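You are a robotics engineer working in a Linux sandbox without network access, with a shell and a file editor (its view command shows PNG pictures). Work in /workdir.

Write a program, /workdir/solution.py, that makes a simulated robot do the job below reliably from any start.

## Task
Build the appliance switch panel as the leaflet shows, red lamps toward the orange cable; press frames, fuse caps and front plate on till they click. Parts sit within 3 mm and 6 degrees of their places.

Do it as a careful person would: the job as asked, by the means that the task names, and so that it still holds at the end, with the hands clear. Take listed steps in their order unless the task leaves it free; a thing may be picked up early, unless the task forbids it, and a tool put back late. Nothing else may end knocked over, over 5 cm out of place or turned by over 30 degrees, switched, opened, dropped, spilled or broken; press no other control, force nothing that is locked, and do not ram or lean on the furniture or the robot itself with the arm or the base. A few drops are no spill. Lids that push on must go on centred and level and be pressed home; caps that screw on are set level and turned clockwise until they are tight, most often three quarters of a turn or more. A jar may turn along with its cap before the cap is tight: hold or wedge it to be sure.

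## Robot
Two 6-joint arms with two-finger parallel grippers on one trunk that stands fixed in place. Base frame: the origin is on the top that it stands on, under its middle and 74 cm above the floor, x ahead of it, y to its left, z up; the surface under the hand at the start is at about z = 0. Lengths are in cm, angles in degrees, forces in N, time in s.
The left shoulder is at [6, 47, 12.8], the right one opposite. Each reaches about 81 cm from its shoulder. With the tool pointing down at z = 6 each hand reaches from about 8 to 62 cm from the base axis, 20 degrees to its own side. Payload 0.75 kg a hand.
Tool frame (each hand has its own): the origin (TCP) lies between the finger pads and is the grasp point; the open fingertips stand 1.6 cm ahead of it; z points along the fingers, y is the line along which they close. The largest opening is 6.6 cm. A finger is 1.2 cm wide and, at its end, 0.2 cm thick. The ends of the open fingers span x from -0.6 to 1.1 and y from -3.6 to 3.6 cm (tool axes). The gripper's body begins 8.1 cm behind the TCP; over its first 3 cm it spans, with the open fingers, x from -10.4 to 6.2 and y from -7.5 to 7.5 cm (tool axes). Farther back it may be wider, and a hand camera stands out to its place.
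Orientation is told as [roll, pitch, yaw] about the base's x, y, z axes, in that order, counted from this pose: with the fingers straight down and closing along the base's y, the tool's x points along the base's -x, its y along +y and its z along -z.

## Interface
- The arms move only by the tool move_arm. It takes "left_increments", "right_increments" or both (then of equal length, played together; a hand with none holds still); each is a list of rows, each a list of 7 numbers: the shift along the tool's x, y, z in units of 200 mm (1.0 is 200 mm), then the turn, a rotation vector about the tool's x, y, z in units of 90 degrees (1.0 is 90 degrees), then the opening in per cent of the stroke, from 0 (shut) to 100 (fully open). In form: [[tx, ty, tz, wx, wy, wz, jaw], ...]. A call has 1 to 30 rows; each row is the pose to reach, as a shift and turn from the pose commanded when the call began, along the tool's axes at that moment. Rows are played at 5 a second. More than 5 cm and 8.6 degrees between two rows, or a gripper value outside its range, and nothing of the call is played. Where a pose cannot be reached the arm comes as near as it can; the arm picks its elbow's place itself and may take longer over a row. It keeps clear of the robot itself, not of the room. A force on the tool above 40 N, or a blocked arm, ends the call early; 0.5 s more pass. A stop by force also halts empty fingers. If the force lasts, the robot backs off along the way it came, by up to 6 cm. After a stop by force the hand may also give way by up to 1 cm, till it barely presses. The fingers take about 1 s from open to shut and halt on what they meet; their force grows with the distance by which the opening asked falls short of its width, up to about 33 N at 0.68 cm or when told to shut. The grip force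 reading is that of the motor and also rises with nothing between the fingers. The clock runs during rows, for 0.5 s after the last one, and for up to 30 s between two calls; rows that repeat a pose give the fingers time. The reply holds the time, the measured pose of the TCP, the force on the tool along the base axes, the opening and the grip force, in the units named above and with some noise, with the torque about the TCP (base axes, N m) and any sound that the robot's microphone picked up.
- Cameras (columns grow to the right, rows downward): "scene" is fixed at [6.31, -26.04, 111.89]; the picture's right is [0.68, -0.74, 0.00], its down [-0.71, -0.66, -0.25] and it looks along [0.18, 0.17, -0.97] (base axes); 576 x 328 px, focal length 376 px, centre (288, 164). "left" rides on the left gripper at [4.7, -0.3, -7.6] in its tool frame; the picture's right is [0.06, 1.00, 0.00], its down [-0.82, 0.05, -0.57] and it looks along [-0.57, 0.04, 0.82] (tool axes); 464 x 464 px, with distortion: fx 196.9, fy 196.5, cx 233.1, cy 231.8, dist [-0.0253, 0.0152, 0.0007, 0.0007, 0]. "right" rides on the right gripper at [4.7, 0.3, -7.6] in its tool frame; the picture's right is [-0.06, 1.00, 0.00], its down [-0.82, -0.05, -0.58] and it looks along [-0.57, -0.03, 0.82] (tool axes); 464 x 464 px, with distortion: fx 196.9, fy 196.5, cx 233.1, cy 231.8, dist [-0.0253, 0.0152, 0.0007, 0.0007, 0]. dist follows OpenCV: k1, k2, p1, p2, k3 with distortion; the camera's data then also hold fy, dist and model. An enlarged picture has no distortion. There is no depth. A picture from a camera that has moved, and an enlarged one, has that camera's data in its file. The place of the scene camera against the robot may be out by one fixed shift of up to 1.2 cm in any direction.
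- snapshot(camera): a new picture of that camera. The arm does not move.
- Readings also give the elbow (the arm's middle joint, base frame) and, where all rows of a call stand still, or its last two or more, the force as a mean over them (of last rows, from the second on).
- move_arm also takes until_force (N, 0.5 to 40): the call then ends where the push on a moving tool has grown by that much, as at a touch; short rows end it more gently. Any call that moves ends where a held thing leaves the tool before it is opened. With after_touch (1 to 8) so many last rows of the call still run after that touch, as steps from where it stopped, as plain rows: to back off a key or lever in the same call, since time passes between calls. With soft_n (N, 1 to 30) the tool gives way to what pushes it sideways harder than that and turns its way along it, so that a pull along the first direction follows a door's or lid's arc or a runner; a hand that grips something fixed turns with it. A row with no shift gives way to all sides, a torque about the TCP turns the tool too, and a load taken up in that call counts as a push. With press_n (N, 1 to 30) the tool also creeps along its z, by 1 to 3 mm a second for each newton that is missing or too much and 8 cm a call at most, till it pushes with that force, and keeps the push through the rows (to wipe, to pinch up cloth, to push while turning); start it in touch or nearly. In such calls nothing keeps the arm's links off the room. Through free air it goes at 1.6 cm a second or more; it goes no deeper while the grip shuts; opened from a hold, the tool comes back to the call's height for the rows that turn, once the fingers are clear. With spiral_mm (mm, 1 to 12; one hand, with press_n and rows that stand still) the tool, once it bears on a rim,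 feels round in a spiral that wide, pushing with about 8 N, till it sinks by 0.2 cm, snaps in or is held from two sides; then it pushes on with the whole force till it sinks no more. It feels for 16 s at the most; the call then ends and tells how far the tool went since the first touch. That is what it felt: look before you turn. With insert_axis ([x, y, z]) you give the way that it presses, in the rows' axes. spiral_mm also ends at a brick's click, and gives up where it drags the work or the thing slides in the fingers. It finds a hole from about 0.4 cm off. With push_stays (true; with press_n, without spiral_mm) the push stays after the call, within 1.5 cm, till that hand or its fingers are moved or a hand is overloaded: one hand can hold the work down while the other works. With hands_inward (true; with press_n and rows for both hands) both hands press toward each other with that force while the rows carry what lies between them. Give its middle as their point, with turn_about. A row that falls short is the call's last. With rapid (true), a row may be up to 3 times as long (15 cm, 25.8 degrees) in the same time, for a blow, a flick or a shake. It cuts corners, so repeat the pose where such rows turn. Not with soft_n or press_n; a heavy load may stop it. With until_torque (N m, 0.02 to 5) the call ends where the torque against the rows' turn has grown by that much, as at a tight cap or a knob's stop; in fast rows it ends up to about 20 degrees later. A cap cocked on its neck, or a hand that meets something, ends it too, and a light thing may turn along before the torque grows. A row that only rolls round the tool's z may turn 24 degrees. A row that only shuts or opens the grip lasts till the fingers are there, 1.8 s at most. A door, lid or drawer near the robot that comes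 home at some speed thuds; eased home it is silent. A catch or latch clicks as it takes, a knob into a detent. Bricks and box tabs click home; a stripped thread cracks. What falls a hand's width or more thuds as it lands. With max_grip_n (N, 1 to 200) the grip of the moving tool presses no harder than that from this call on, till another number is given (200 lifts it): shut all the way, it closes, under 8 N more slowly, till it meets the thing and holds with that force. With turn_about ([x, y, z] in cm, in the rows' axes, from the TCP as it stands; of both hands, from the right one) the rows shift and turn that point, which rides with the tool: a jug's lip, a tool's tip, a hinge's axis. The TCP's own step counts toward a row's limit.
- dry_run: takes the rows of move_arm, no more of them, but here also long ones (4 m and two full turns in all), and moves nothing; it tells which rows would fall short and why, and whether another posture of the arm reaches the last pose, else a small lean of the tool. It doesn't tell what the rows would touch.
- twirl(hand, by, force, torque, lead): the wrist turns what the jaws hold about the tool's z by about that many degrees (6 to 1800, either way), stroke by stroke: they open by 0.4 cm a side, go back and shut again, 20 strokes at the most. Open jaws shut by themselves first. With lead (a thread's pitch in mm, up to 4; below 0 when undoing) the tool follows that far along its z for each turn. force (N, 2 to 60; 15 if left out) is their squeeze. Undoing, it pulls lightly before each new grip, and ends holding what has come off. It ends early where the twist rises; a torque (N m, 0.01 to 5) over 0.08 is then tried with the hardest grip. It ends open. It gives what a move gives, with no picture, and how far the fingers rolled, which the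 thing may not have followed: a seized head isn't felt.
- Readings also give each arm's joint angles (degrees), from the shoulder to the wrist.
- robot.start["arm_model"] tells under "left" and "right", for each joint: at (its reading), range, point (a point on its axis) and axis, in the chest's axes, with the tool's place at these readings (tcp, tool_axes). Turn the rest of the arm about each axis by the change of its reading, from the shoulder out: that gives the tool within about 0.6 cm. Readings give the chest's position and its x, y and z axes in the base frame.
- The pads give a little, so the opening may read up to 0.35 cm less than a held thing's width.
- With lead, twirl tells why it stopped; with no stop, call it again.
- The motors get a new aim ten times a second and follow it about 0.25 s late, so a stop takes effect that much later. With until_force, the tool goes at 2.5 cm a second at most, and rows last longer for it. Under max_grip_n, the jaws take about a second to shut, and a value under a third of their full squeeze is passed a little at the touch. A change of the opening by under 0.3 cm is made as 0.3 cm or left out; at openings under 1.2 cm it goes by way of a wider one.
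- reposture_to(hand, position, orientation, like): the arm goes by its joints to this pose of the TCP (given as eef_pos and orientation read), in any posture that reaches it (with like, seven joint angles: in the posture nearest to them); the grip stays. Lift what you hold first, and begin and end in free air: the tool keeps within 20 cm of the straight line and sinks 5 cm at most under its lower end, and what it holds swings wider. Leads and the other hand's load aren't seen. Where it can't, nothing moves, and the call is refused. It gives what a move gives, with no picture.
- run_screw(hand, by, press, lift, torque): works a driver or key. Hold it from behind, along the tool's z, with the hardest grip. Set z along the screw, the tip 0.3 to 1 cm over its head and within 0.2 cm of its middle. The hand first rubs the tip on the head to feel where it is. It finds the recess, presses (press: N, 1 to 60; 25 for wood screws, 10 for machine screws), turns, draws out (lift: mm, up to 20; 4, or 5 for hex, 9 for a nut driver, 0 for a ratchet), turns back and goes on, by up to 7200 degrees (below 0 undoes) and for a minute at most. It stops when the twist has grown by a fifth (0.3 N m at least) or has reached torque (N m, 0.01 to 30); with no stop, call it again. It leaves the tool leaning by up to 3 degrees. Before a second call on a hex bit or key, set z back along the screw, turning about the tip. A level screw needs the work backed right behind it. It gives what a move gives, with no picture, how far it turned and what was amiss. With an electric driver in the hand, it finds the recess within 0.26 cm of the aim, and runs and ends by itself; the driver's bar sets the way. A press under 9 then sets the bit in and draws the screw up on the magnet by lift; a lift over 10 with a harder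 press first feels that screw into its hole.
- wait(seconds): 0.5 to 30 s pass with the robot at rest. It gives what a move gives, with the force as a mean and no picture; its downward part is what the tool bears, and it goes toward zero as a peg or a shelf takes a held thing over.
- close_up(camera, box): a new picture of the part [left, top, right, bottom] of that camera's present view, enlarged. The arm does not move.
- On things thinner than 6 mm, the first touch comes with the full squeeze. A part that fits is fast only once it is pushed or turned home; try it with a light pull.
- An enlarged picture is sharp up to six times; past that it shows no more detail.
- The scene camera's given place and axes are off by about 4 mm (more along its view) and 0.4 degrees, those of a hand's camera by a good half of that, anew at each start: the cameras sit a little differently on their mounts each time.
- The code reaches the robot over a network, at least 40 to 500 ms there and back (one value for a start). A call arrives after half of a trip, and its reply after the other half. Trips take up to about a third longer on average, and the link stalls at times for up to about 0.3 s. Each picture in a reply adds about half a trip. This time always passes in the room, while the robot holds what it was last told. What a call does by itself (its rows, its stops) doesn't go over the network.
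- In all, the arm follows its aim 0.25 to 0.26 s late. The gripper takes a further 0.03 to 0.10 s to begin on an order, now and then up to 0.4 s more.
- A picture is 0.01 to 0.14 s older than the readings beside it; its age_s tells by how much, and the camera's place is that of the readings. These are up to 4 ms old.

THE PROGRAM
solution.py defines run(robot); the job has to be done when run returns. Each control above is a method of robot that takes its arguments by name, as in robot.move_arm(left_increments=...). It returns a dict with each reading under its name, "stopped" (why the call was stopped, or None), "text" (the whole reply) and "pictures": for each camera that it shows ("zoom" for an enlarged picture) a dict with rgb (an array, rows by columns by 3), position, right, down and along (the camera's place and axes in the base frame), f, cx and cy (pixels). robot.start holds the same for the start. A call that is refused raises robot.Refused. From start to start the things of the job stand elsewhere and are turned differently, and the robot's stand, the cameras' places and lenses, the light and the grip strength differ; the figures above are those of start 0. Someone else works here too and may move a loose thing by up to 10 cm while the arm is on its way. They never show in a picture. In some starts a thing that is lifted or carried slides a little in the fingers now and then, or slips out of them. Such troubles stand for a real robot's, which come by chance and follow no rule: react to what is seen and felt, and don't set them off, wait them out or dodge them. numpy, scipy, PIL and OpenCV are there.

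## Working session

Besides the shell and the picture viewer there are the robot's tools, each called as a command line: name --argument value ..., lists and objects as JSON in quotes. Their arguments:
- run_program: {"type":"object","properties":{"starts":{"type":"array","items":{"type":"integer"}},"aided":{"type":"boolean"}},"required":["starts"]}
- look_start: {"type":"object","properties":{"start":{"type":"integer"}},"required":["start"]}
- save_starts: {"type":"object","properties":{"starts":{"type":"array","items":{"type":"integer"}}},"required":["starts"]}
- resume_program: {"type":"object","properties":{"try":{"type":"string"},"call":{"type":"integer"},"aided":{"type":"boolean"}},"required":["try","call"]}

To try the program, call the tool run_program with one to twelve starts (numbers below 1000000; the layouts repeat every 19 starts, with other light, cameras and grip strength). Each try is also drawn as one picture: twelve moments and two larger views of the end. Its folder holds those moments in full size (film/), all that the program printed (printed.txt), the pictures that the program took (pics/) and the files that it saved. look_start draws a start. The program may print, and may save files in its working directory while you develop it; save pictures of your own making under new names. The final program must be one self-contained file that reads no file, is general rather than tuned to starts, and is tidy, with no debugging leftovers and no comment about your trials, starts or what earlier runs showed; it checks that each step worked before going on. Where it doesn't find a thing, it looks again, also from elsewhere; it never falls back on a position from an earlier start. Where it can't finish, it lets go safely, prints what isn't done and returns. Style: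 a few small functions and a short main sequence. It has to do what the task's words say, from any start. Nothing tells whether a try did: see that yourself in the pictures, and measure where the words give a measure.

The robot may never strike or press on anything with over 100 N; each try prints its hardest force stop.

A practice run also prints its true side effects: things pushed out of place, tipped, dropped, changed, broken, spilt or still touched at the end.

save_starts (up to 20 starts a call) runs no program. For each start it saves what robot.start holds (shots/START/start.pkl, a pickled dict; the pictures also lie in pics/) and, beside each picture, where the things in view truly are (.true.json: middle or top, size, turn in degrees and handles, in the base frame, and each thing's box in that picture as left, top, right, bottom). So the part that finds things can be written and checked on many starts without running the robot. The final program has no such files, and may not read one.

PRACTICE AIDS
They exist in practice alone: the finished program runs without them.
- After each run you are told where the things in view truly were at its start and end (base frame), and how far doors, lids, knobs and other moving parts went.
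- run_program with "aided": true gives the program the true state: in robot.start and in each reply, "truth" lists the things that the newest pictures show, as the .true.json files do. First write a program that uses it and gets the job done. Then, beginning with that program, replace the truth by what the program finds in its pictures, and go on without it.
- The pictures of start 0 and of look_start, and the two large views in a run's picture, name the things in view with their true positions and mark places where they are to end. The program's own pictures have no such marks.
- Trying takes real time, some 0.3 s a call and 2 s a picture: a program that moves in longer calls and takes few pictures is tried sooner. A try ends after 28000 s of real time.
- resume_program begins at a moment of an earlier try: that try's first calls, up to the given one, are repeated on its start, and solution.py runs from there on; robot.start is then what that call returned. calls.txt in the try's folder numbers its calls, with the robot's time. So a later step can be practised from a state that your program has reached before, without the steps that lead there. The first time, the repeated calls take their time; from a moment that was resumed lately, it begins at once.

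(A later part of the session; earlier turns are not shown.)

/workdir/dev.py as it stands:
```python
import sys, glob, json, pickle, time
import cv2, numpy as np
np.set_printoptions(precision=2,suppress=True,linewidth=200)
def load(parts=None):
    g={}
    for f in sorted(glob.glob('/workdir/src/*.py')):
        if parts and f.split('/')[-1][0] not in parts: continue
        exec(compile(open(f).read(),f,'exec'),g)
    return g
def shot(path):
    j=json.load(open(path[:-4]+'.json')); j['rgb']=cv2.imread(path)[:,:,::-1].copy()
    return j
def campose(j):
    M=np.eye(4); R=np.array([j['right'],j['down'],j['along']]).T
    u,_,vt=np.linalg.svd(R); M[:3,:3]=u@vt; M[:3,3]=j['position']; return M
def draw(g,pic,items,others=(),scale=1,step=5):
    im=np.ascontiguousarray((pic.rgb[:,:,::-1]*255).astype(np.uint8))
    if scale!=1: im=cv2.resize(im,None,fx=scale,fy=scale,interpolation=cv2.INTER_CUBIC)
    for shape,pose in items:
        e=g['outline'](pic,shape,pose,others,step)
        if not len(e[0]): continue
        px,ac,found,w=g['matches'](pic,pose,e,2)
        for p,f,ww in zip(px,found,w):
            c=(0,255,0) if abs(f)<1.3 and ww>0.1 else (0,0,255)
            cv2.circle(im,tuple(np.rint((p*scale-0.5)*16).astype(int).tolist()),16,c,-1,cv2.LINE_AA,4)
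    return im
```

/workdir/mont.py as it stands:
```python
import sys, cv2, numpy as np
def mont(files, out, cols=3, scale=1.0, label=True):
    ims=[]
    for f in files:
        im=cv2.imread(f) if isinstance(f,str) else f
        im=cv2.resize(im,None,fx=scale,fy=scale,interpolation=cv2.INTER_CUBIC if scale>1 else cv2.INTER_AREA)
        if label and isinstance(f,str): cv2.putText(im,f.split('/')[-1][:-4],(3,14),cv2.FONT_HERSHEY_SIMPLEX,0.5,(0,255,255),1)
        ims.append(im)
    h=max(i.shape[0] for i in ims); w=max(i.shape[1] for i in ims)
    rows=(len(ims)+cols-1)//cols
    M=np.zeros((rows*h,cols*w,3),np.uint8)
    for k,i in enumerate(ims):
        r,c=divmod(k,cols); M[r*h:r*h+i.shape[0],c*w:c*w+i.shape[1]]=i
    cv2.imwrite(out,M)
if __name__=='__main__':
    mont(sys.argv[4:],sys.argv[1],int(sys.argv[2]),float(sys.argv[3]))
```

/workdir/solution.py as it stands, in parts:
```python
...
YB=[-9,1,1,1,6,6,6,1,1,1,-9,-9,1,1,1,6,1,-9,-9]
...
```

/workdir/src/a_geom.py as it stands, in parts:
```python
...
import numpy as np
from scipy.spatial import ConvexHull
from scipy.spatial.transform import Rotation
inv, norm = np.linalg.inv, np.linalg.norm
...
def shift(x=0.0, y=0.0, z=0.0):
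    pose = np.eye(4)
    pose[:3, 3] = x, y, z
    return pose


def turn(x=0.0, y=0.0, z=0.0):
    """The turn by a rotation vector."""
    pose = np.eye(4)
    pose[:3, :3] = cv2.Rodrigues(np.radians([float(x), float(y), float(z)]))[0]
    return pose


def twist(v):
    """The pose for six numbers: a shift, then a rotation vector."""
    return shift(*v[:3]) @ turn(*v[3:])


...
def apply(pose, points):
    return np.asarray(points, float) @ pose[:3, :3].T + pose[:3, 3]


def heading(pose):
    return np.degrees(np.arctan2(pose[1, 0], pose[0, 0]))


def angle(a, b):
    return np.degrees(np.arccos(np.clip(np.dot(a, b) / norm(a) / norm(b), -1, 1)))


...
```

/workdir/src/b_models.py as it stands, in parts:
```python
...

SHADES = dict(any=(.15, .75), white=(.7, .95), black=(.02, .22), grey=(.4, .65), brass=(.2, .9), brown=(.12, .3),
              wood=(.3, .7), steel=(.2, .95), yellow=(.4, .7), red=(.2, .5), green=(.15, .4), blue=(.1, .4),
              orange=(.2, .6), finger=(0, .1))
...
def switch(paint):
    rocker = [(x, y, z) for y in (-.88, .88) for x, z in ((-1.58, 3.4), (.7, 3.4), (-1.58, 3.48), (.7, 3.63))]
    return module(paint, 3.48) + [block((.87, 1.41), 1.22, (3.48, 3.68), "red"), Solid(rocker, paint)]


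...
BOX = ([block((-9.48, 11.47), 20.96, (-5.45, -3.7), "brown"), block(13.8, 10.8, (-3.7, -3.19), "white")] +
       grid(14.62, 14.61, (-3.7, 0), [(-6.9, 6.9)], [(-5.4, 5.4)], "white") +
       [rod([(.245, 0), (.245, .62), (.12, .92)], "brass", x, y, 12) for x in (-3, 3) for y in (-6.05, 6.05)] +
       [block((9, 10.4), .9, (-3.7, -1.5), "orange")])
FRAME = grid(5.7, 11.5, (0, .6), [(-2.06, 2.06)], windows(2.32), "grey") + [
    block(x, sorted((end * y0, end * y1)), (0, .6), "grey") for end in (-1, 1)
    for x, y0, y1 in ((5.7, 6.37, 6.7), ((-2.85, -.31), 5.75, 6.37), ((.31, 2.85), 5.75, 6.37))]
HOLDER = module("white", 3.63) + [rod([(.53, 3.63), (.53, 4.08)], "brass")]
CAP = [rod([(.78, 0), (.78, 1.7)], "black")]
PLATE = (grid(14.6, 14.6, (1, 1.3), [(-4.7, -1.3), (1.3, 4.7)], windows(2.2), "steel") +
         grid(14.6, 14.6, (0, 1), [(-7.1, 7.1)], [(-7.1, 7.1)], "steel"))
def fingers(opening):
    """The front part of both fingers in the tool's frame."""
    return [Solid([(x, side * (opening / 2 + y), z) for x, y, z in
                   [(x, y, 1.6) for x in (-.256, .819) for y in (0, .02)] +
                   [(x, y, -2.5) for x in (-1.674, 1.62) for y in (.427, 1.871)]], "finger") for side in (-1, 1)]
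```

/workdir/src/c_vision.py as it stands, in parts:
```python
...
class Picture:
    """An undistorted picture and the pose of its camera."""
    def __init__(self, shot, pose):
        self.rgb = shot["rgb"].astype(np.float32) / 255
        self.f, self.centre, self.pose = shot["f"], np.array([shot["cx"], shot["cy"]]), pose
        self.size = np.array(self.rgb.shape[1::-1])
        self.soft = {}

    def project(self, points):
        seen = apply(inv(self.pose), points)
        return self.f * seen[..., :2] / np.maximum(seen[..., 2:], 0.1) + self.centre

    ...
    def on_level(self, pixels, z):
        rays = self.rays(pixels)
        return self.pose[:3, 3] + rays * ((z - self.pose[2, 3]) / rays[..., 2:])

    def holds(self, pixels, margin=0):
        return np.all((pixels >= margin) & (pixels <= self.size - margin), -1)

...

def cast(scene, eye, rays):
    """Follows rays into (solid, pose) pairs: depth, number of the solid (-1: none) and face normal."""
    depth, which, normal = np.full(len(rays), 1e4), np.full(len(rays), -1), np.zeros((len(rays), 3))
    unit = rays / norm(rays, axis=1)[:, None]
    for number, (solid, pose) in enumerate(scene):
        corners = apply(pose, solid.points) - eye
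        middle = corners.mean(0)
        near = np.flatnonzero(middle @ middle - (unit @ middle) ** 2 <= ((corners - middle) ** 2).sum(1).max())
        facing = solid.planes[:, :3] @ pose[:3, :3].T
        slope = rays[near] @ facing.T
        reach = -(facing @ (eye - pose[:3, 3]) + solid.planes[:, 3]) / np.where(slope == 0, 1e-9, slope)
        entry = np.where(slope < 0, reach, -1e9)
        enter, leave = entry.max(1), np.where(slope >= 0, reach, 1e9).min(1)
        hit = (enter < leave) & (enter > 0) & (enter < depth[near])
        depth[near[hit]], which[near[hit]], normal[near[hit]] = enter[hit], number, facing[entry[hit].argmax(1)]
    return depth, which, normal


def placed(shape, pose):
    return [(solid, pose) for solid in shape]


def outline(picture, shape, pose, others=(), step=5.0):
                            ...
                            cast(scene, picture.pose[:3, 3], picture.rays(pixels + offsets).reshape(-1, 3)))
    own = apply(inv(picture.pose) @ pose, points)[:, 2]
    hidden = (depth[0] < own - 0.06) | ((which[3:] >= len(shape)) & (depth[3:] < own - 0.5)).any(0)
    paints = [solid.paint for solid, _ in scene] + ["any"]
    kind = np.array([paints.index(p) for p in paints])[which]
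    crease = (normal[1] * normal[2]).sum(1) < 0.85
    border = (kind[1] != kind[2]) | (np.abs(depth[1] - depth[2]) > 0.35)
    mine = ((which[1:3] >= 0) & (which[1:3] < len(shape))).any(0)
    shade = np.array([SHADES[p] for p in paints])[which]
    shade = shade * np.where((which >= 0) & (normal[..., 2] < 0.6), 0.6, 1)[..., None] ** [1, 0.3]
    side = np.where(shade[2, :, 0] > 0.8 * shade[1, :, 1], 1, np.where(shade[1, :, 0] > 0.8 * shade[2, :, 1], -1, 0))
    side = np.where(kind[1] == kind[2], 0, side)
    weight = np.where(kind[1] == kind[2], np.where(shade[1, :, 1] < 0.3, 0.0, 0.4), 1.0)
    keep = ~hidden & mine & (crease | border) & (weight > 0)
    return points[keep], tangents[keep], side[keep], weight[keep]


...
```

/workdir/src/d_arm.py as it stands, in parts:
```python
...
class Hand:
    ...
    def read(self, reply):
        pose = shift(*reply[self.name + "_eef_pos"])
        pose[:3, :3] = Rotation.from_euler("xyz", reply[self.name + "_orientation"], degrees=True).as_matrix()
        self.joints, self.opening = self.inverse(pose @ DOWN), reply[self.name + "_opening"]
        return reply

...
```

```bash
cd /workdir; python3 - <<'E'
s=open('src/b_models.py').read()
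old=s[s.index("SHADES = "):s.index("SLOTS = ")]
new='''# darkest and brightest shade, log of red and of blue over green, and how far the hue may stray
PAINTS = dict(any=(.15, .75, 0, 0, 1), white=(.75, .95, 0, 0, .07), black=(.01, .16, .03, 0, .2),
              grey=(.35, .62, -.03, .06, .07), steel=(.25, .8, -.01, .04, .08), brass=(.25, .9, .17, -.5, .1),
              brown=(.1, .24, .27, -.22, .08), wood=(.3, .7, .15, -.27, .08), yellow=(.35, .8, .18, -1.1, .12),
              red=(.15, .5, 1.5, -.15, .25), green=(.12, .55, -.65, -.48, .12), blue=(.12, .55, -.45, .65, .12),
              orange=(.15, .6, .7, -.7, .15), finger=(0, .1, 0, 0, .2))
'''
s=s.replace(old,new)
open('src/b_models.py','w').write(s)
s=open('src/c_vision.py').read()
s=s.replace("np.array([SHADES[p] for p in paints])","np.array([PAINTS[p][:2] for p in paints])")
s=s.replace('''        self.soft = {}
''','''        self.soft, self.tints, self.maps = {}, None, {}
''')
s=s.replace('''

def cast(''','''
    def paint(self, name):
        """How well each pixel agrees with a paint, from 0 to 1."""
        if self.tints is None:
            red, green, blue = cv2.split(cv2.GaussianBlur(self.rgb, (0, 0), 1) + 0.03)
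            self.tints = (red + green + blue) / 3 - 0.03, np.log(red / green), np.log(blue / green)
        if name not in self.maps:
            (shade, a, b), (dark, bright, hue_a, hue_b, stray) = self.tints, PAINTS[name]
            full = np.clip((a * hue_a + b * hue_b) / (hue_a ** 2 + hue_b ** 2 + 1e-6), 0.5, 1.1)
            self.maps[name] = (np.clip(2 * shade / dark - 1, 0, 1) * np.clip(1 + (bright - shade) / 0.2, 0, 1) *
                               np.exp(-((a - full * hue_a) ** 2 + (b - full * hue_b) ** 2) / (2 * stray ** 2)))
        return self.maps[name]


def cast(''',1)
open('src/c_vision.py','w').write(s)
s=open('src/a_geom.py').read()
s=s.replace("from scipy.spatial import ConvexHull","from scipy.ndimage import distance_transform_edt\nfrom scipy.optimize import least_squares\nfrom scipy.spatial import ConvexHull")
open('src/a_geom.py','w').write(s)
E
sed -i 's/"black": *(\.01/"black": (.01/' src/b_models.py
cat > src/e_spot.py <<'E'
# ---------------------------------------------------------------- spotting parts by their paints

class Kind:
    """A sort of part: its shape, the paint to look for, the ways it can lie and the turns that leave it alike."""

    def __init__(self, name, shape, key, rests, period=360):
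        self.name, self.shape, self.key, self.period = name, shape, key, period
        self.corners = np.concatenate([solid.points for solid in shape])
        self.middle = (self.corners.min(0) + self.corners.max(0)) / 2
        self.radius = norm(self.corners - self.middle, axis=1).max()
        self.rests = [shift(z=-apply(rest, self.corners)[:, 2].min()) @ rest for rest in rests]
        self.paints = sorted({solid.paint for solid in shape})
        self.stencils = {}

    def stencil(self, pose, eye):
        """Points on and around the part as seen from about there, with a column for each paint."""
        toward = apply(inv(pose), eye) - self.middle
        key = tuple(np.rint(4 * toward / norm(toward)))
        if key not in self.stencils:
            back = np.array(key) / norm(key)
            across = np.linalg.svd([back])[2][1:]
            eye, ticks = self.middle + 10 * self.radius * back, np.linspace(-1.3, 1.3, 35) * self.radius
            rays = self.middle - eye + np.stack(np.meshgrid(ticks, ticks), -1).reshape(-1, 2) @ across
            depth, which, _ = cast(placed(self.shape, np.eye(4)), eye, rays)
            away, nearest = distance_transform_edt(which.reshape(35, 35) < 0, return_indices=True)
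            points = eye + rays * depth.reshape(35, 35)[tuple(nearest)].reshape(-1, 1)
            paints = np.array([solid.paint for solid in self.shape] + [""])[which]
            keep = away.ravel() < 3.7
            self.stencils[key] = points[keep], (paints[keep, None] == self.paints).astype(np.float32)
        return self.stencils[key]


class Spotter:
    """Compares stencils of one kind of part with a picture in which such a part is about so far away."""

    def __init__(self, picture, kind, distance):
        self.picture, self.kind, self.eye = picture, kind, picture.pose[:3, 3]
        self.size = kind.radius * picture.f / distance
        self.zoom = min(1.0, 28 / self.size)
        self.maps = np.dstack([cv2.resize(picture.paint(name), None, fx=self.zoom, fy=self.zoom,
                                          interpolation=cv2.INTER_AREA) for name in kind.paints])
        self.weights = np.array([1.6 if name in ("red", "orange", kind.key) else 1 for name in kind.paints], np.float32)

    def agreement(self, pixels, marks):
        """The correlation between a stencil's paints and those seen at each of some sets of pixels."""
        height, width, count = self.maps.shape
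        at = (pixels * self.zoom).astype(int)
        seen = self.maps[np.clip(at[..., 1], 0, height - 1), np.clip(at[..., 0], 0, width - 1)] * self.weights
        seen, marks = seen - seen.mean(-2, keepdims=True), (marks - marks.mean(0)) * self.weights
        power = (marks ** 2).sum() + 1e-6
        return (seen * marks).sum((-1, -2)) / np.sqrt(power * ((seen ** 2).sum((-1, -2)) + 0.05 * power))

    def score(self, pose):
        points, marks = self.kind.stencil(pose, self.eye)
        return self.agreement(self.picture.project(apply(pose, points)), marks)

    def blobs(self, most):
        """The pixels where the key paint stands out most from its surroundings."""
        key, size = self.maps[..., self.kind.paints.index(self.kind.key)], self.size * self.zoom
        size *= 0.45 if len(self.kind.paints) == 1 else 0.3
        raised = cv2.GaussianBlur(key, (0, 0), size) - cv2.GaussianBlur(key, (0, 0), 2 * size)
        rows, columns = np.nonzero((raised == cv2.dilate(raised, np.ones((int(size) | 1,) * 2))) & (raised > 0.04))
        return (np.c_[columns, rows][np.argsort(-raised[rows, columns])[:most]] + 0.5) / self.zoom

    def guesses(self, pixel, level):
        """The best pose of each way of lying, for a part whose key paint is at a pixel."""
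        kind, picture, found = self.kind, self.picture, []
        steps = np.stack(np.meshgrid(*[np.linspace(-.3, .3, 5) * self.size] * 2), -1).reshape(-1, 1, 2)
        foot = picture.on_level(pixel, level + 1)
        for number, rest in enumerate(kind.rests):
            tried = []
            for yaw in range(0, 360 if number else kind.period, 15):
                pose = shift(*foot[:2], level) @ turn(z=yaw) @ rest
                points, marks = kind.stencil(pose, self.eye)
                points = apply(pose, points)
                key = np.average(points, 0, marks[:, kind.paints.index(kind.key)] + 1e-6)
                move = picture.on_level(pixel, key[2]) - key
                scores = self.agreement(picture.project(points + move) + steps, marks)
                tried.append((scores.max(), shift(*picture.on_level(pixel + steps[scores.argmax(), 0], key[2]) - key) @ pose))
            found.append(max(tried, key=lambda guess: guess[0]))
        return sorted(found, key=lambda guess: -guess[0])

    def polish(self, pose, tilt=0.0, rise=0.0):
        """Climbs to the best score nearby; returns it with its pose."""
        ray = apply(pose, self.kind.middle) - self.eye
        stride = 0.08 * self.kind.radius
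        moves = np.array([(stride, 0, 0, 0, 0, 0), (0, stride, 0, 0, 0, 0), (*ray * rise / ray[2], 0, 0, 0),
                          (0, 0, 0, tilt, 0, 0), (0, 0, 0, 0, tilt, 0), (0, 0, 0, 0, 0, 6)])
        moves = np.r_[np.zeros((1, 6)), moves[moves.any(1)], -moves[moves.any(1)]]
        for scale in (1, 0.5, 0.25):
            points, marks = self.kind.stencil(pose, self.eye)
            nudges = np.array([twist(move * scale) for move in moves])
            for _ in range(6):
                centre = shift(*apply(pose, self.kind.middle))
                poses = centre @ nudges @ inv(centre) @ pose
                pixels = self.picture.project(points @ poses[:, :3, :3].transpose(0, 2, 1) + poses[:, None, :3, 3])
                scores = self.agreement(pixels, marks) - 0.002 * moves.any(1)
                pose = poses[scores.argmax()]
                if scores.argmax() == 0:
                    break
        return scores.max(), pose


UPRIGHT = [np.eye(4)]
TUMBLED = UPRIGHT + [turn(x=86), turn(x=-86), turn(y=76), turn(y=-76), turn(x=180)]
KINDS = {kind.name: kind for kind in (
    Kind("box", BOX, "white", UPRIGHT),
    Kind("plate", PLATE, "steel", UPRIGHT, 180),
    Kind("frame", FRAME, "grey", UPRIGHT, 180),
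    *(Kind(paint + " switch", switch(paint), paint, TUMBLED) for paint in ("blue", "green", "yellow", "black")),
    Kind("fuse module", HOLDER, "white", TUMBLED, 180),
    Kind("cap", CAP, "black", UPRIGHT + [turn(x=90)], 1))}
E
sed -i 's/(\.01, \.16, \.03, 0, \.2)/(.002, .16, .03, 0, .2)/' src/b_models.py
cat > /tmp/det.py <<'E'
import sys; sys.path.insert(0,'/workdir')
from dev import *
from mont import mont
import collections
g=load('abcde'); globals().update(g)
T=pickle.load(open('truth.pkl','rb')); YB=[-9,1,1,1,6,6,6,1,1,1,-9,-9,1,1,1,6,1,-9,-9]
for st in map(int,sys.argv[1].split(',')):
    box,log=pickle.load(open(f'/workdir/runs/017_start{st}/cal.pkl','rb')); t=time.time(); res=collections.defaultdict(list); ims=[]
    W=inv(box@shift(-33.5,-YB[st],-6.65))
    for l in log:
        if l['tag']!='tile': continue
        p=Picture(l,l['pose']); oth=placed(fingers(6.6),l['tool']); items=[]
        for k in KINDS.values():
            sp=Spotter(p,k,norm(l['pose'][:3,3]-l['X']))
            for px in sp.blobs(6):
                x=apply(W,p.on_level(px,2))
                if x[0]>53 or np.hypot(x[0]-6,abs(x[1])-47)<11: continue
                if cast(oth,p.pose[:3,3],p.rays([px]))[1][0]>=0: continue
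                lv=box[2,3] -5.45 if x[0]>19.5 and abs(x[1]-YB[st])<44 else box[2,3]-6.65
                gs=sp.guesses(px,lv)
                if gs[0][0]<.35: continue
                s,P=max((sp.polish(P,8 if len(k.rests)>2 else 0,.5 if k.radius>5 else 0) for s,P in gs[:2]),key=lambda a:a[0])
                if not p.holds(p.project(apply(P,k.middle)),10): continue
                if s>.5: res[k.name].append((s,apply(W@P,k.middle),angle(P[:3,2],[0,0,1]),heading(W@P)))
                if s>.7: items.append((k.shape,P))
        ims.append(draw(g,p,items))
    print('==',st,round(time.time()-t,1))
    for k,v in res.items():
        print('  ',k,'; '.join(f'{s:.2f} ({c[0]:.0f},{c[1]:.0f},{c[2]:.0f}) t{ti:.0f} y{yw:.0f}' for s,c,ti,yw in sorted(v,key=lambda a:-a[0])[:9]))
    mont(ims,'pics/m.png',4,.75)
E
OMP_NUM_THREADS=1 python3 /tmp/det.py 13,4
```

```text
== 13 13.3
   black switch 0.62 (18,18,2) t4 y-15; 0.57 (14,-5,2) t159 y-106; 0.53 (32,46,2) t176 y0; 0.53 (36,46,2) t163 y-0; 0.50 (39,46,2) t152 y175
   cap 0.82 (28,-19,2) t0 y6; 0.81 (28,-14,2) t0 y0; 0.81 (28,-30,2) t0 y6; 0.80 (28,-30,2) t0 y0; 0.80 (28,-14,2) t0 y-12; 0.80 (28,-25,2) t0 y-3; 0.78 (28,-30,2) t0 y0; 0.77 (28,-24,2) t0 y9; 0.77 (28,-25,2) t0 y5
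   blue switch 0.78 (20,32,2) t4 y18
   green switch 0.81 (24,24,3) t6 y-6; 0.81 (24,25,3) t9 y1
   yellow switch 0.70 (17,18,2) t76 y-13
   fuse module 0.77 (34,-14,3) t6 y2; 0.76 (32,-34,3) t2 y111; 0.76 (32,-35,3) t0 y111; 0.71 (34,-25,3) t4 y-3; 0.71 (32,-35,3) t2 y110; 0.71 (34,-20,3) t8 y0; 0.69 (34,-25,3) t4 y177; 0.64 (34,8,4) t73 y-136; 0.61 (32,2,2) t87 y-105
   box 0.56 (35,2,4) t0 y-90
== 4 11.6
   frame 0.71 (37,27,1) t0 y0
   blue switch 0.73 (17,25,2) t11 y30; 0.72 (17,25,2) t12 y21
   yellow switch 0.80 (20,34,3) t0 y5
   cap 0.83 (27,-14,2) t0 y12; 0.83 (27,-9,2) t0 y0; 0.82 (27,-20,2) t0 y3; 0.81 (27,-24,2) t0 y6; 0.80 (28,-24,2) t0 y6; 0.80 (27,-19,2) t0 y0; 0.79 (27,-19,2) t0 y9; 0.79 (27,-25,2) t0 y0; 0.79 (27,-14,2) t0 y-3
   box 0.55 (34,7,4) t0 y89; 0.53 (34,6,4) t0 y90
   green switch 0.70 (16,12,1) t94 y114
   black switch 0.60 (17,-8,2) t178 y-171; 0.58 (52,-36,4) t68 y10; 0.56 (27,9,3) t156 y85; 0.54 (18,24,2) t164 y15
   fuse module 0.79 (32,-34,3) t4 y53; 0.78 (34,-9,3) t6 y3; 0.76 (32,-34,3) t6 y57; 0.74 (35,-15,3) t8 y152; 0.64 (36,2,2) t92 y-155; 0.64 (27,11,4) t92 y-167; 0.64 (33,-36,2) t91 y-75; 0.63 (36,-2,2) t92 y-22; 0.63 (33,-23,4) t77 y28
```

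```bash
cd /workdir; cat > /tmp/maps.py <<'E'
import sys; sys.path.insert(0,'/workdir')
from dev import *
from mont import mont
g=load('abcde'); globals().update(g)
ims=[]
for st,i in ((13,3),(13,4),(4,2),(9,7)):
    box,log=pickle.load(open(f'/workdir/runs/017_start{st}/cal.pkl','rb'))
    l=[l for l in log if l['tag']=='tile'][i]; p=Picture(l,l['pose'])
    ims.append(np.ascontiguousarray(l['rgb'][:,:,::-1]))
    for n in('white','grey','steel','black','brown'): ims.append(cv2.cvtColor((p.paint(n)*255).astype(np.uint8),cv2.COLOR_GRAY2BGR))
mont(ims,'pics/m.png',6,.5)
E
python3 /tmp/maps.py
```

```text
(no output)
```

View /workdir/pics/m.png

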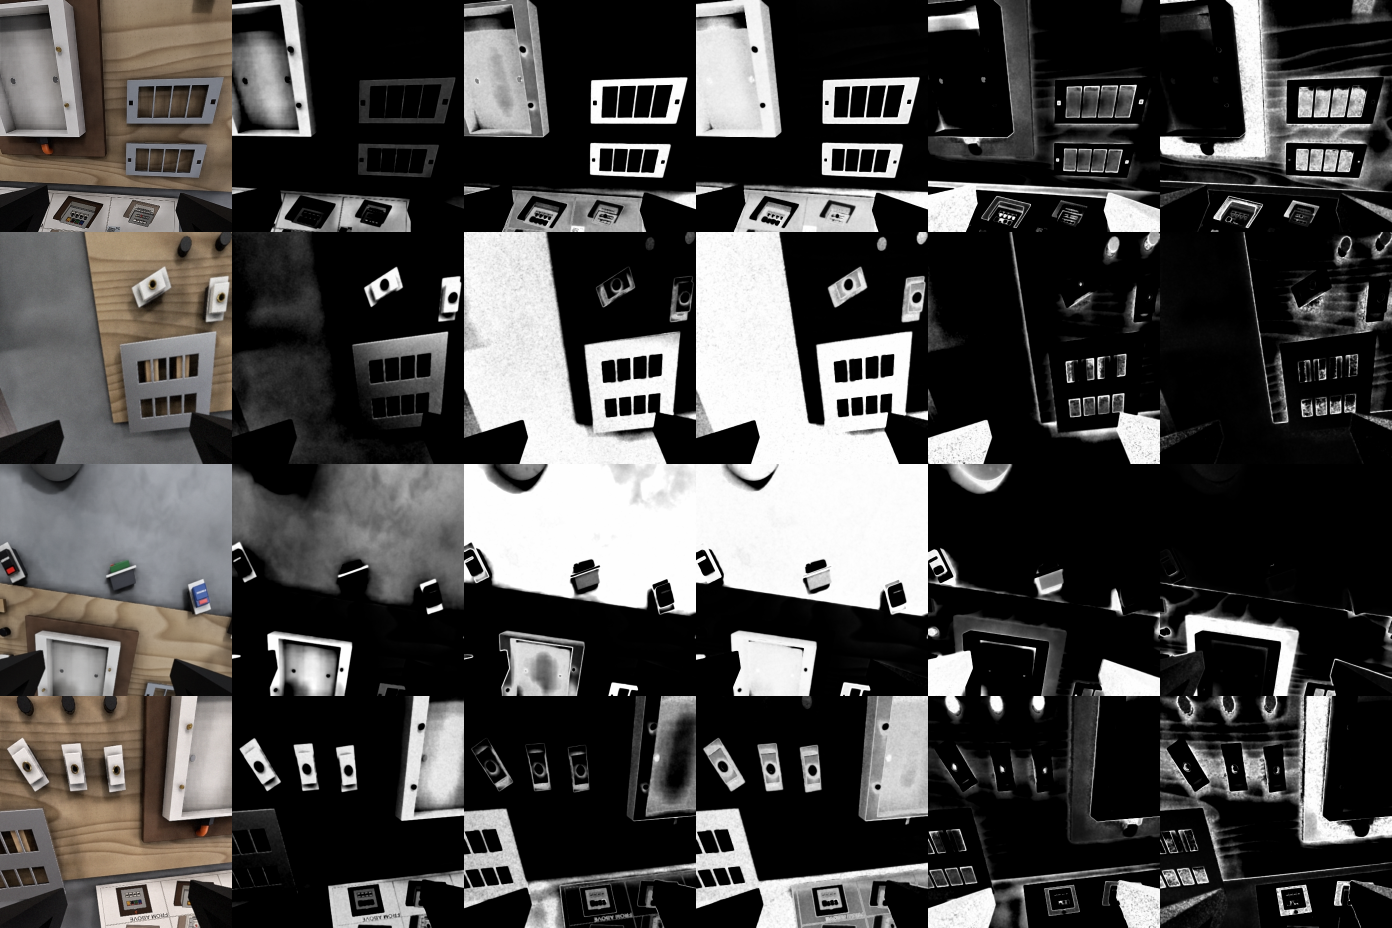

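```bash
cd /workdir; python3 - <<'E'
s=open('src/e_spot.py').read()
s=s.replace('''    def __init__(self, name, shape, key, rests, period=360):
        self.name, self.shape, self.key, self.period = name, shape, key, period''','''    def __init__(self, name, shape, keys, rests, period=360, stand=0.0):
        self.name, self.shape, self.keys, self.period = name, shape, keys, period''')
s=s.replace("self.rests = [shift(z=-apply(rest, self.corners)[:, 2].min()) @ rest for rest in rests]","self.rests = [shift(z=stand - apply(rest, self.corners)[:, 2].min()) @ rest for rest in rests]\n        self.large = self.radius > 5")
s=s.replace('''        self.maps = np.dstack([cv2.resize(picture.paint(name), None, fx=self.zoom, fy=self.zoom,
                                          interpolation=cv2.INTER_AREA) for name in kind.paints])
        self.weights = np.array([1.6 if name in ("red", "orange", kind.key) else 1 for name in kind.paints], np.float32)
''','''        self.maps = np.dstack([cv2.resize(picture.paint(name), None, fx=self.zoom, fy=self.zoom,
                                          interpolation=cv2.INTER_AREA) for name in kind.paints])
        self.weights = np.array([1.6 if name in VIVID else 1 for name in kind.paints], np.float32)
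''')
a=s.index("    def blobs("); b=s.index("    def polish(")
s=s[:a]+'''    def leads(self, most=6):
        """Pixels worth a try, each with the paint that it would be the middle of."""
        found, size = [], self.size * self.zoom
        for key in self.kind.keys:
            paint = self.maps[..., self.kind.paints.index(key)]
            if self.kind.large:
                near = cv2.blur(paint, (int(1.5 * size),) * 2)[::int(0.6 * size), ::int(0.6 * size)]
                found += [(key, at[::-1] * int(0.6 * size)) for at in np.argwhere((near > 0.12) & (near < 0.85))]
                continue
            width = size * (0.45 if len(self.kind.paints) == 1 else 0.15 if key == "red" else 0.3)
            raised = cv2.GaussianBlur(paint, (0, 0), width) - cv2.GaussianBlur(paint, (0, 0), 2 * width)
            peaks = np.argwhere((raised == cv2.dilate(raised, np.ones((int(size / 2) | 1,) * 2))) & (raised > 0.04))
            found += [(key, at[::-1]) for at in peaks[np.argsort(-raised[tuple(peaks.T)])[:most]]]
        return [(key, (at + 0.5) / self.zoom) for key, at in found]

    def guesses(self, key, pixel, level):
        """The best score and pose of each way of lying, for a part with a paint centred near a pixel."""
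        kind, picture, found = self.kind, self.picture, []
        steps = np.stack(np.meshgrid(*[np.linspace(-.25, .25, 6 if kind.large else 5) * self.size] * 2), -1).reshape(-1, 2)
        foot, column = picture.on_level(pixel, level + 1), kind.paints.index(key)
        for number, rest in enumerate(kind.rests):
            best = (0, None)
            for yaw in range(0, 360 if number else kind.period, 15):
                pose = shift(*foot[:2], level) @ turn(z=yaw) @ rest
                points, marks = kind.stencil(pose, self.eye)
                points = apply(pose, points)
                middle = np.average(points, 0, marks[:, column] + 1e-6)
                pixels = picture.project(points[::2] + picture.on_level(pixel, middle[2]) - middle)
                scores = self.agreement(pixels + steps[:, None], marks[::2])
                if scores.max() > best[0]:
                    best = scores.max(), shift(*picture.on_level(pixel + steps[scores.argmax()], middle[2]) - middle) @ pose
            found.append(best)
        return [guess for guess in found if guess[0] > 0.3]

'''+s[b:]
s=s[:s.index("UPRIGHT = ")]+'''VIVID = ("red", "orange", "blue", "green", "yellow")
UPRIGHT = [np.eye(4)]
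TUMBLED = UPRIGHT + [turn(x=86), turn(x=-86), turn(y=76), turn(y=-76)]
KINDS = {kind.name: kind for kind in (
    Kind("box", BOX, ["white"], UPRIGHT),
    Kind("plate", PLATE, ["steel"], UPRIGHT, 180, 2),
    Kind("frame", FRAME, ["grey"], UPRIGHT, 180, 0.8),
    *(Kind(paint + " switch", switch(paint), [paint], TUMBLED) for paint in ("blue", "green", "yellow")),
    Kind("black switch", switch("black"), ["black", "red"], TUMBLED),
    Kind("fuse module", HOLDER, ["white"], TUMBLED, 180),
    Kind("cap", CAP, ["black"], UPRIGHT + [turn(x=90)], 1))}
'''
open('src/e_spot.py','w').write(s)
s=open('src/b_models.py').read()
s=s.replace("black=(.002, .16, .03, 0, .2)","black=(.002, .2, .03, 0, .13)")
open('src/b_models.py','w').write(s)
s=open('/tmp/det.py').read()
a=s.index("            for px in sp.blobs"); b=s.index("        ims.append")
s=s[:a]+'''            G=[]
            for key,px in sp.leads():
                x=apply(W,p.on_level(px,2))
                if x[0]>53 or np.hypot(x[0]-6,abs(x[1])-47)<11: continue
                if cast(oth,p.pose[:3,3],p.rays([px]))[1][0]>=0: continue
                lv=box[2,3] -5.45 if x[0]>19.5 and abs(x[1]-YB[st])<44 else box[2,3]-6.65
                G+=sorted(sp.guesses(key,px,lv),key=lambda a:-a[0])[:2]
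            G=sorted((sp.polish(P,8 if len(k.rests)>2 else 0,.7 if k.large else 0) for s,P in sorted(G,key=lambda a:-a[0])[:10]),key=lambda a:-a[0]); got=[]
            for s,P in G:
                if not p.holds(p.project(apply(P,k.middle)),10) or any(norm(apply(P,k.middle)-c)<k.radius*.6 for c in got): continue
                got.append(apply(P,k.middle))
                if s>.5: res[k.name].append((s,apply(W@P,k.middle),angle(P[:3,2],[0,0,1]),heading(W@P)))
                if s>.68: items.append((k.shape,P))
'''+s[b:]
s=s.replace("for k in KINDS.values():","for k in list(KINDS.values())[1:]:")
open('/tmp/det.py','w').write(s)
E
OMP_NUM_THREADS=1 python3 /tmp/det.py 13,4,12,9
```

```text
== 13 10.7
   frame 0.94 (37,22,2) t0 y0; 0.90 (46,22,2) t0 y0; 0.77 (45,22,3) t0 y-1; 0.73 (37,22,3) t0 y-1; 0.70 (37,22,2) t0 y0; 0.51 (36,22,4) t0 y2; 0.50 (42,-33,6) t0 y0
   cap 0.76 (28,-14,2) t0 y5; 0.75 (28,-19,2) t0 y-6; 0.75 (28,-30,2) t0 y0; 0.73 (28,-24,2) t0 y12; 0.69 (28,-24,2) t0 y0; 0.69 (28,-30,2) t0 y0; 0.66 (52,-41,2) t90 y0; 0.64 (28,-14,2) t0 y0; 0.64 (28,-24,2) t0 y2
   blue switch 0.77 (20,32,2) t8 y21
   green switch 0.82 (24,25,3) t4 y-5; 0.81 (24,25,3) t5 y-6
   black switch 0.58 (13,-4,2) t4 y75; 0.58 (24,25,3) t4 y-3; 0.55 (24,25,3) t0 y-3; 0.52 (13,-4,2) t4 y84
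   yellow switch 0.67 (17,18,2) t76 y-15
   fuse module 0.65 (32,-34,3) t3 y111; 0.65 (34,-20,3) t4 y0; 0.64 (34,-25,3) t2 y-1; 0.63 (32,-35,3) t2 y111; 0.62 (34,-14,3) t4 y3; 0.61 (34,-25,3) t4 y179; 0.59 (31,-1,2) t94 y177; 0.59 (32,1,2) t84 y75; 0.54 (26,5,2) t98 y3
   plate 0.72 (46,-32,3) t0 y0; 0.57 (39,-33,4) t0 y2
== 4 10.3
   plate 0.65 (45,-27,3) t0 y0; 0.60 (33,6,6) t0 y90; 0.55 (34,6,3) t0 y0; 0.52 (45,-28,3) t0 y0; 0.50 (41,27,2) t0 y90
   frame 0.92 (45,27,2) t0 y0; 0.91 (36,27,2) t0 y0; 0.79 (46,27,3) t0 y-1; 0.72 (37,27,3) t0 y0; 0.68 (37,27,3) t0 y2; 0.51 (47,-28,6) t0 y0
   blue switch 0.75 (17,25,2) t9 y24; 0.73 (17,25,2) t8 y30; 0.59 (15,24,2) t81 y-45
   yellow switch 0.80 (20,34,3) t6 y6
   fuse module 0.67 (35,-15,3) t3 y155; 0.65 (32,-34,3) t4 y54; 0.65 (27,11,4) t86 y162; 0.64 (34,-9,3) t4 y5; 0.62 (36,-2,2) t97 y160; 0.60 (36,2,2) t92 y-152; 0.53 (32,-24,2) t101 y-10; 0.51 (31,55,1) t96 y72; 0.50 (26,5,2) t78 y-90
   cap 0.80 (27,-25,2) t0 y0; 0.78 (27,-14,2) t0 y0; 0.76 (27,-20,2) t0 y0; 0.74 (27,-9,2) t0 y0; 0.72 (27,1,2) t90 y2; 0.72 (28,-9,2) t0 y-1; 0.71 (27,-24,2) t0 y6; 0.71 (27,-25,2) t0 y6; 0.68 (27,-19,2) t0 y0
   green switch 0.73 (15,12,1) t92 y-66
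   black switch 0.57 (16,-7,2) t2 y30; 0.55 (52,-36,4) t68 y-163; 0.51 (16,-6,2) t2 y27
== 12 9.8
   frame 0.94 (37,22,2) t0 y0; 0.91 (46,22,2) t0 y0; 0.75 (46,22,2) t0 y0; 0.70 (37,22,2) t0 y0; 0.51 (43,-32,6) t0 y177
   green switch 0.84 (28,40,3) t5 y103; 0.68 (28,40,3) t2 y102; 0.54 (28,38,4) t76 y55
   cap 0.74 (27,-24,2) t0 y0; 0.71 (28,-14,2) t0 y0; 0.70 (28,-30,2) t0 y-6; 0.68 (27,-24,2) t0 y3; 0.66 (28,-19,2) t0 y3; 0.65 (19,17,1) t90 y-180; 0.62 (52,-41,2) t90 y6; 0.62 (19,30,1) t90 y-60; 0.61 (43,-0,2) t90 y-180
   blue switch 0.78 (23,40,3) t8 y90
   yellow switch 0.79 (17,30,2) t4 y15; 0.70 (17,31,2) t14 y23
   black switch 0.63 (16,17,2) t76 y-9; 0.61 (28,40,3) t0 y101; 0.56 (23,40,3) t8 y90
   fuse module 0.69 (31,-38,3) t1 y111; 0.69 (33,-14,3) t0 y123; 0.62 (34,-20,3) t2 y0; 0.59 (34,-25,3) t10 y15; 0.58 (37,-2,2) t89 y156; 0.57 (34,-24,3) t4 y23; 0.55 (32,-7,2) t93 y-73; 0.52 (29,7,3) t4 y0
   plate 0.71 (46,-32,3) t0 y0; 0.55 (46,-33,2) t0 y0
== 9 10.1
   frame 0.93 (37,22,1) t0 y-1; 0.88 (46,22,2) t0 y-1; 0.71 (45,22,3) t0 y-1; 0.69 (37,21,1) t0 y2; 0.59 (37,22,3) t0 y-1
   cap 0.73 (28,-24,2) t0 y-1; 0.72 (28,-30,2) t0 y-7; 0.72 (27,-19,2) t0 y5; 0.68 (52,-41,2) t90 y-1; 0.67 (28,-14,2) t0 y-7; 0.67 (28,-24,2) t0 y-1; 0.66 (27,-24,2) t90 y71; 0.65 (28,-19,2) t0 y-2; 0.62 (19,-2,1) t0 y5
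   yellow switch 0.77 (22,23,3) t2 y-175; 0.75 (22,22,3) t5 y-178; 0.67 (23,20,2) t92 y-153
   blue switch 0.72 (17,-3,2) t0 y103; 0.65 (17,-3,2) t4 y103
   green switch 0.78 (24,18,3) t4 y10
   black switch 0.60 (14,17,2) t4 y69
   fuse module 0.74 (31,-32,3) t2 y89; 0.69 (31,-33,3) t0 y89; 0.68 (34,-14,3) t9 y2; 0.66 (34,-20,3) t4 y-1; 0.61 (13,15,1) t96 y152; 0.59 (28,7,4) t78 y-127; 0.59 (33,0,2) t92 y180; 0.57 (32,4,2) t88 y74; 0.55 (36,-0,2) t91 y-22
   plate 0.71 (45,-32,4) t0 y-1; 0.57 (46,-33,3) t0 y2
```

```bash
cd /workdir; python3 - <<'E'
s=open('src/e_spot.py').read()
s=s.replace("self.paints = sorted({solid.paint for solid in shape})","self.paints = sorted({solid.paint for solid in shape} - {\"brass\"})")
s=s.replace("[1.6 if name in VIVID else 1 for name in kind.paints]","[WEIGHTS.get(name, 1.0) for name in kind.paints]")
s=s.replace('VIVID = ("red", "orange", "blue", "green", "yellow")','WEIGHTS = dict(red=2.0, orange=1.5, blue=1.4, green=1.4, yellow=1.4, black=0.8)')
s=s.replace("0.05 * power","0.03 * power")
open('src/e_spot.py','w').write(s)
s=open('src/b_models.py').read()
s=s.replace('''[rod([(.53, 3.63), (.53, 4.08)], "brass")]''','''[rod([(.53, 3.63), (.53, 4.08)], "brass"), rod([(.37, 4), (.37, 4.085)], "black")]''')
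open('src/b_models.py','w').write(s)
E
OMP_NUM_THREADS=1 python3 /tmp/det.py 13,9 | cut -c1-260; ls runs; grep -l . runs/01[0-5]*/calls.txt | head -3
```

```text
== 13 10.5
   frame 0.95 (37,22,2) t0 y0; 0.91 (46,22,2) t0 y0; 0.78 (45,22,3) t0 y-1; 0.74 (37,22,3) t0 y-1; 0.71 (37,22,2) t0 y0; 0.52 (36,22,4) t0 y2; 0.51 (42,-33,6) t0 y0
   cap 0.76 (28,-14,2) t0 y5; 0.76 (28,-19,2) t0 y-6; 0.76 (28,-30,2) t0 y0; 0.74 (28,-24,2) t0 y12; 0.71 (28,-24,2) t0 y0; 0.70 (28,-30,2) t0 y0; 0.68 (52,-41,2) t90 y0; 0.66 (28,-14,2) t0 y0; 0.65 (28,-24,2) t0 y2
   blue switch 0.78 (20,32,2) t6 y19
   green switch 0.83 (24,25,3) t5 y-3; 0.82 (24,25,3) t6 y0; 0.56 (23,23,2) t82 y-30; 0.53 (24,27,2) t84 y15
   black switch 0.69 (24,25,3) t4 y-3; 0.66 (13,-4,2) t4 y75; 0.66 (24,25,3) t0 y-3; 0.61 (13,-4,2) t0 y80; 0.60 (20,33,3) t0 y18
   yellow switch 0.67 (17,18,2) t78 y-17
   fuse module 0.87 (32,-35,3) t0 y111; 0.86 (34,-20,3) t6 y1; 0.82 (34,-14,3) t6 y2; 0.80 (34,-25,3) t4 y174; 0.79 (32,-35,3) t2 y111; 0.77 (34,-25,3) t4 y179; 0.65 (33,-19,4) t72 y90; 0.65 (33,-25,4) t76 y90; 0.63 (33,-14,4) t76 y98
   plate 0.73 (46,-32,3) t0 y0; 0.58 (39,-33,4) t0 y2
== 9 9.8
   frame 0.94 (37,22,1) t0 y-1; 0.89 (46,22,2) t0 y-1; 0.72 (45,22,3) t0 y-1; 0.69 (37,21,1) t0 y2; 0.59 (37,22,3) t0 y-1
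   cap 0.74 (28,-24,2) t0 y-1; 0.73 (28,-30,2) t0 y-7; 0.73 (27,-19,2) t0 y5; 0.70 (52,-41,2) t90 y-1; 0.68 (28,-14,2) t0 y-7; 0.68 (28,-24,2) t0 y-1; 0.67 (27,-24,2) t90 y71; 0.66 (28,-19,2) t0 y-2; 0.63 (19,-2,1) t0 y5
   yellow switch 0.77 (22,23,3) t2 y-175; 0.76 (22,22,3) t4 y-178; 0.67 (23,20,2) t88 y-150
   blue switch 0.74 (17,-3,2) t0 y103; 0.69 (17,-3,2) t4 y103
   green switch 0.80 (24,18,3) t4 y10
   black switch 0.65 (14,17,2) t4 y69; 0.58 (24,18,3) t4 y7; 0.51 (17,-3,2) t0 y104
   fuse module 0.91 (31,-32,3) t2 y89; 0.89 (34,-14,3) t4 y4; 0.86 (31,-33,3) t0 y89; 0.80 (34,-20,3) t8 y-0; 0.64 (33,-19,4) t76 y-91; 0.64 (29,6,2) t76 y-175; 0.63 (33,-14,4) t76 y97; 0.62 (32,-26,4) t73 y-46; 0.61 (34,8,4) t75 y57
   plate 0.72 (45,-32,4) t0 y-1; 0.58 (46,-33,3) t0 y2
002_start1
003_start0
004_start1
005_start1
006_start5
007_start10
007_start12
007_start3
007_start4
008_start15
009_start0
009_start1
009_start10
009_start5
010_start0
010_start1
011_start2
011_start3
012_start4
012_start5
012_start6
012_start7
013_start2
013_start7
014_start0
014_start1
014_start2
014_start3
014_start4
014_start5
014_start6
014_start7
014_start8
014_start9
015_start0
016_start1
017_start0
017_start10
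017_start11
017_start12
017_start13
017_start2
017_start3
017_start4
017_start6
017_start7
017_start8
017_start9
runs/010_start0/calls.txt
runs/010_start1/calls.txt
runs/011_start2/calls.txt
```

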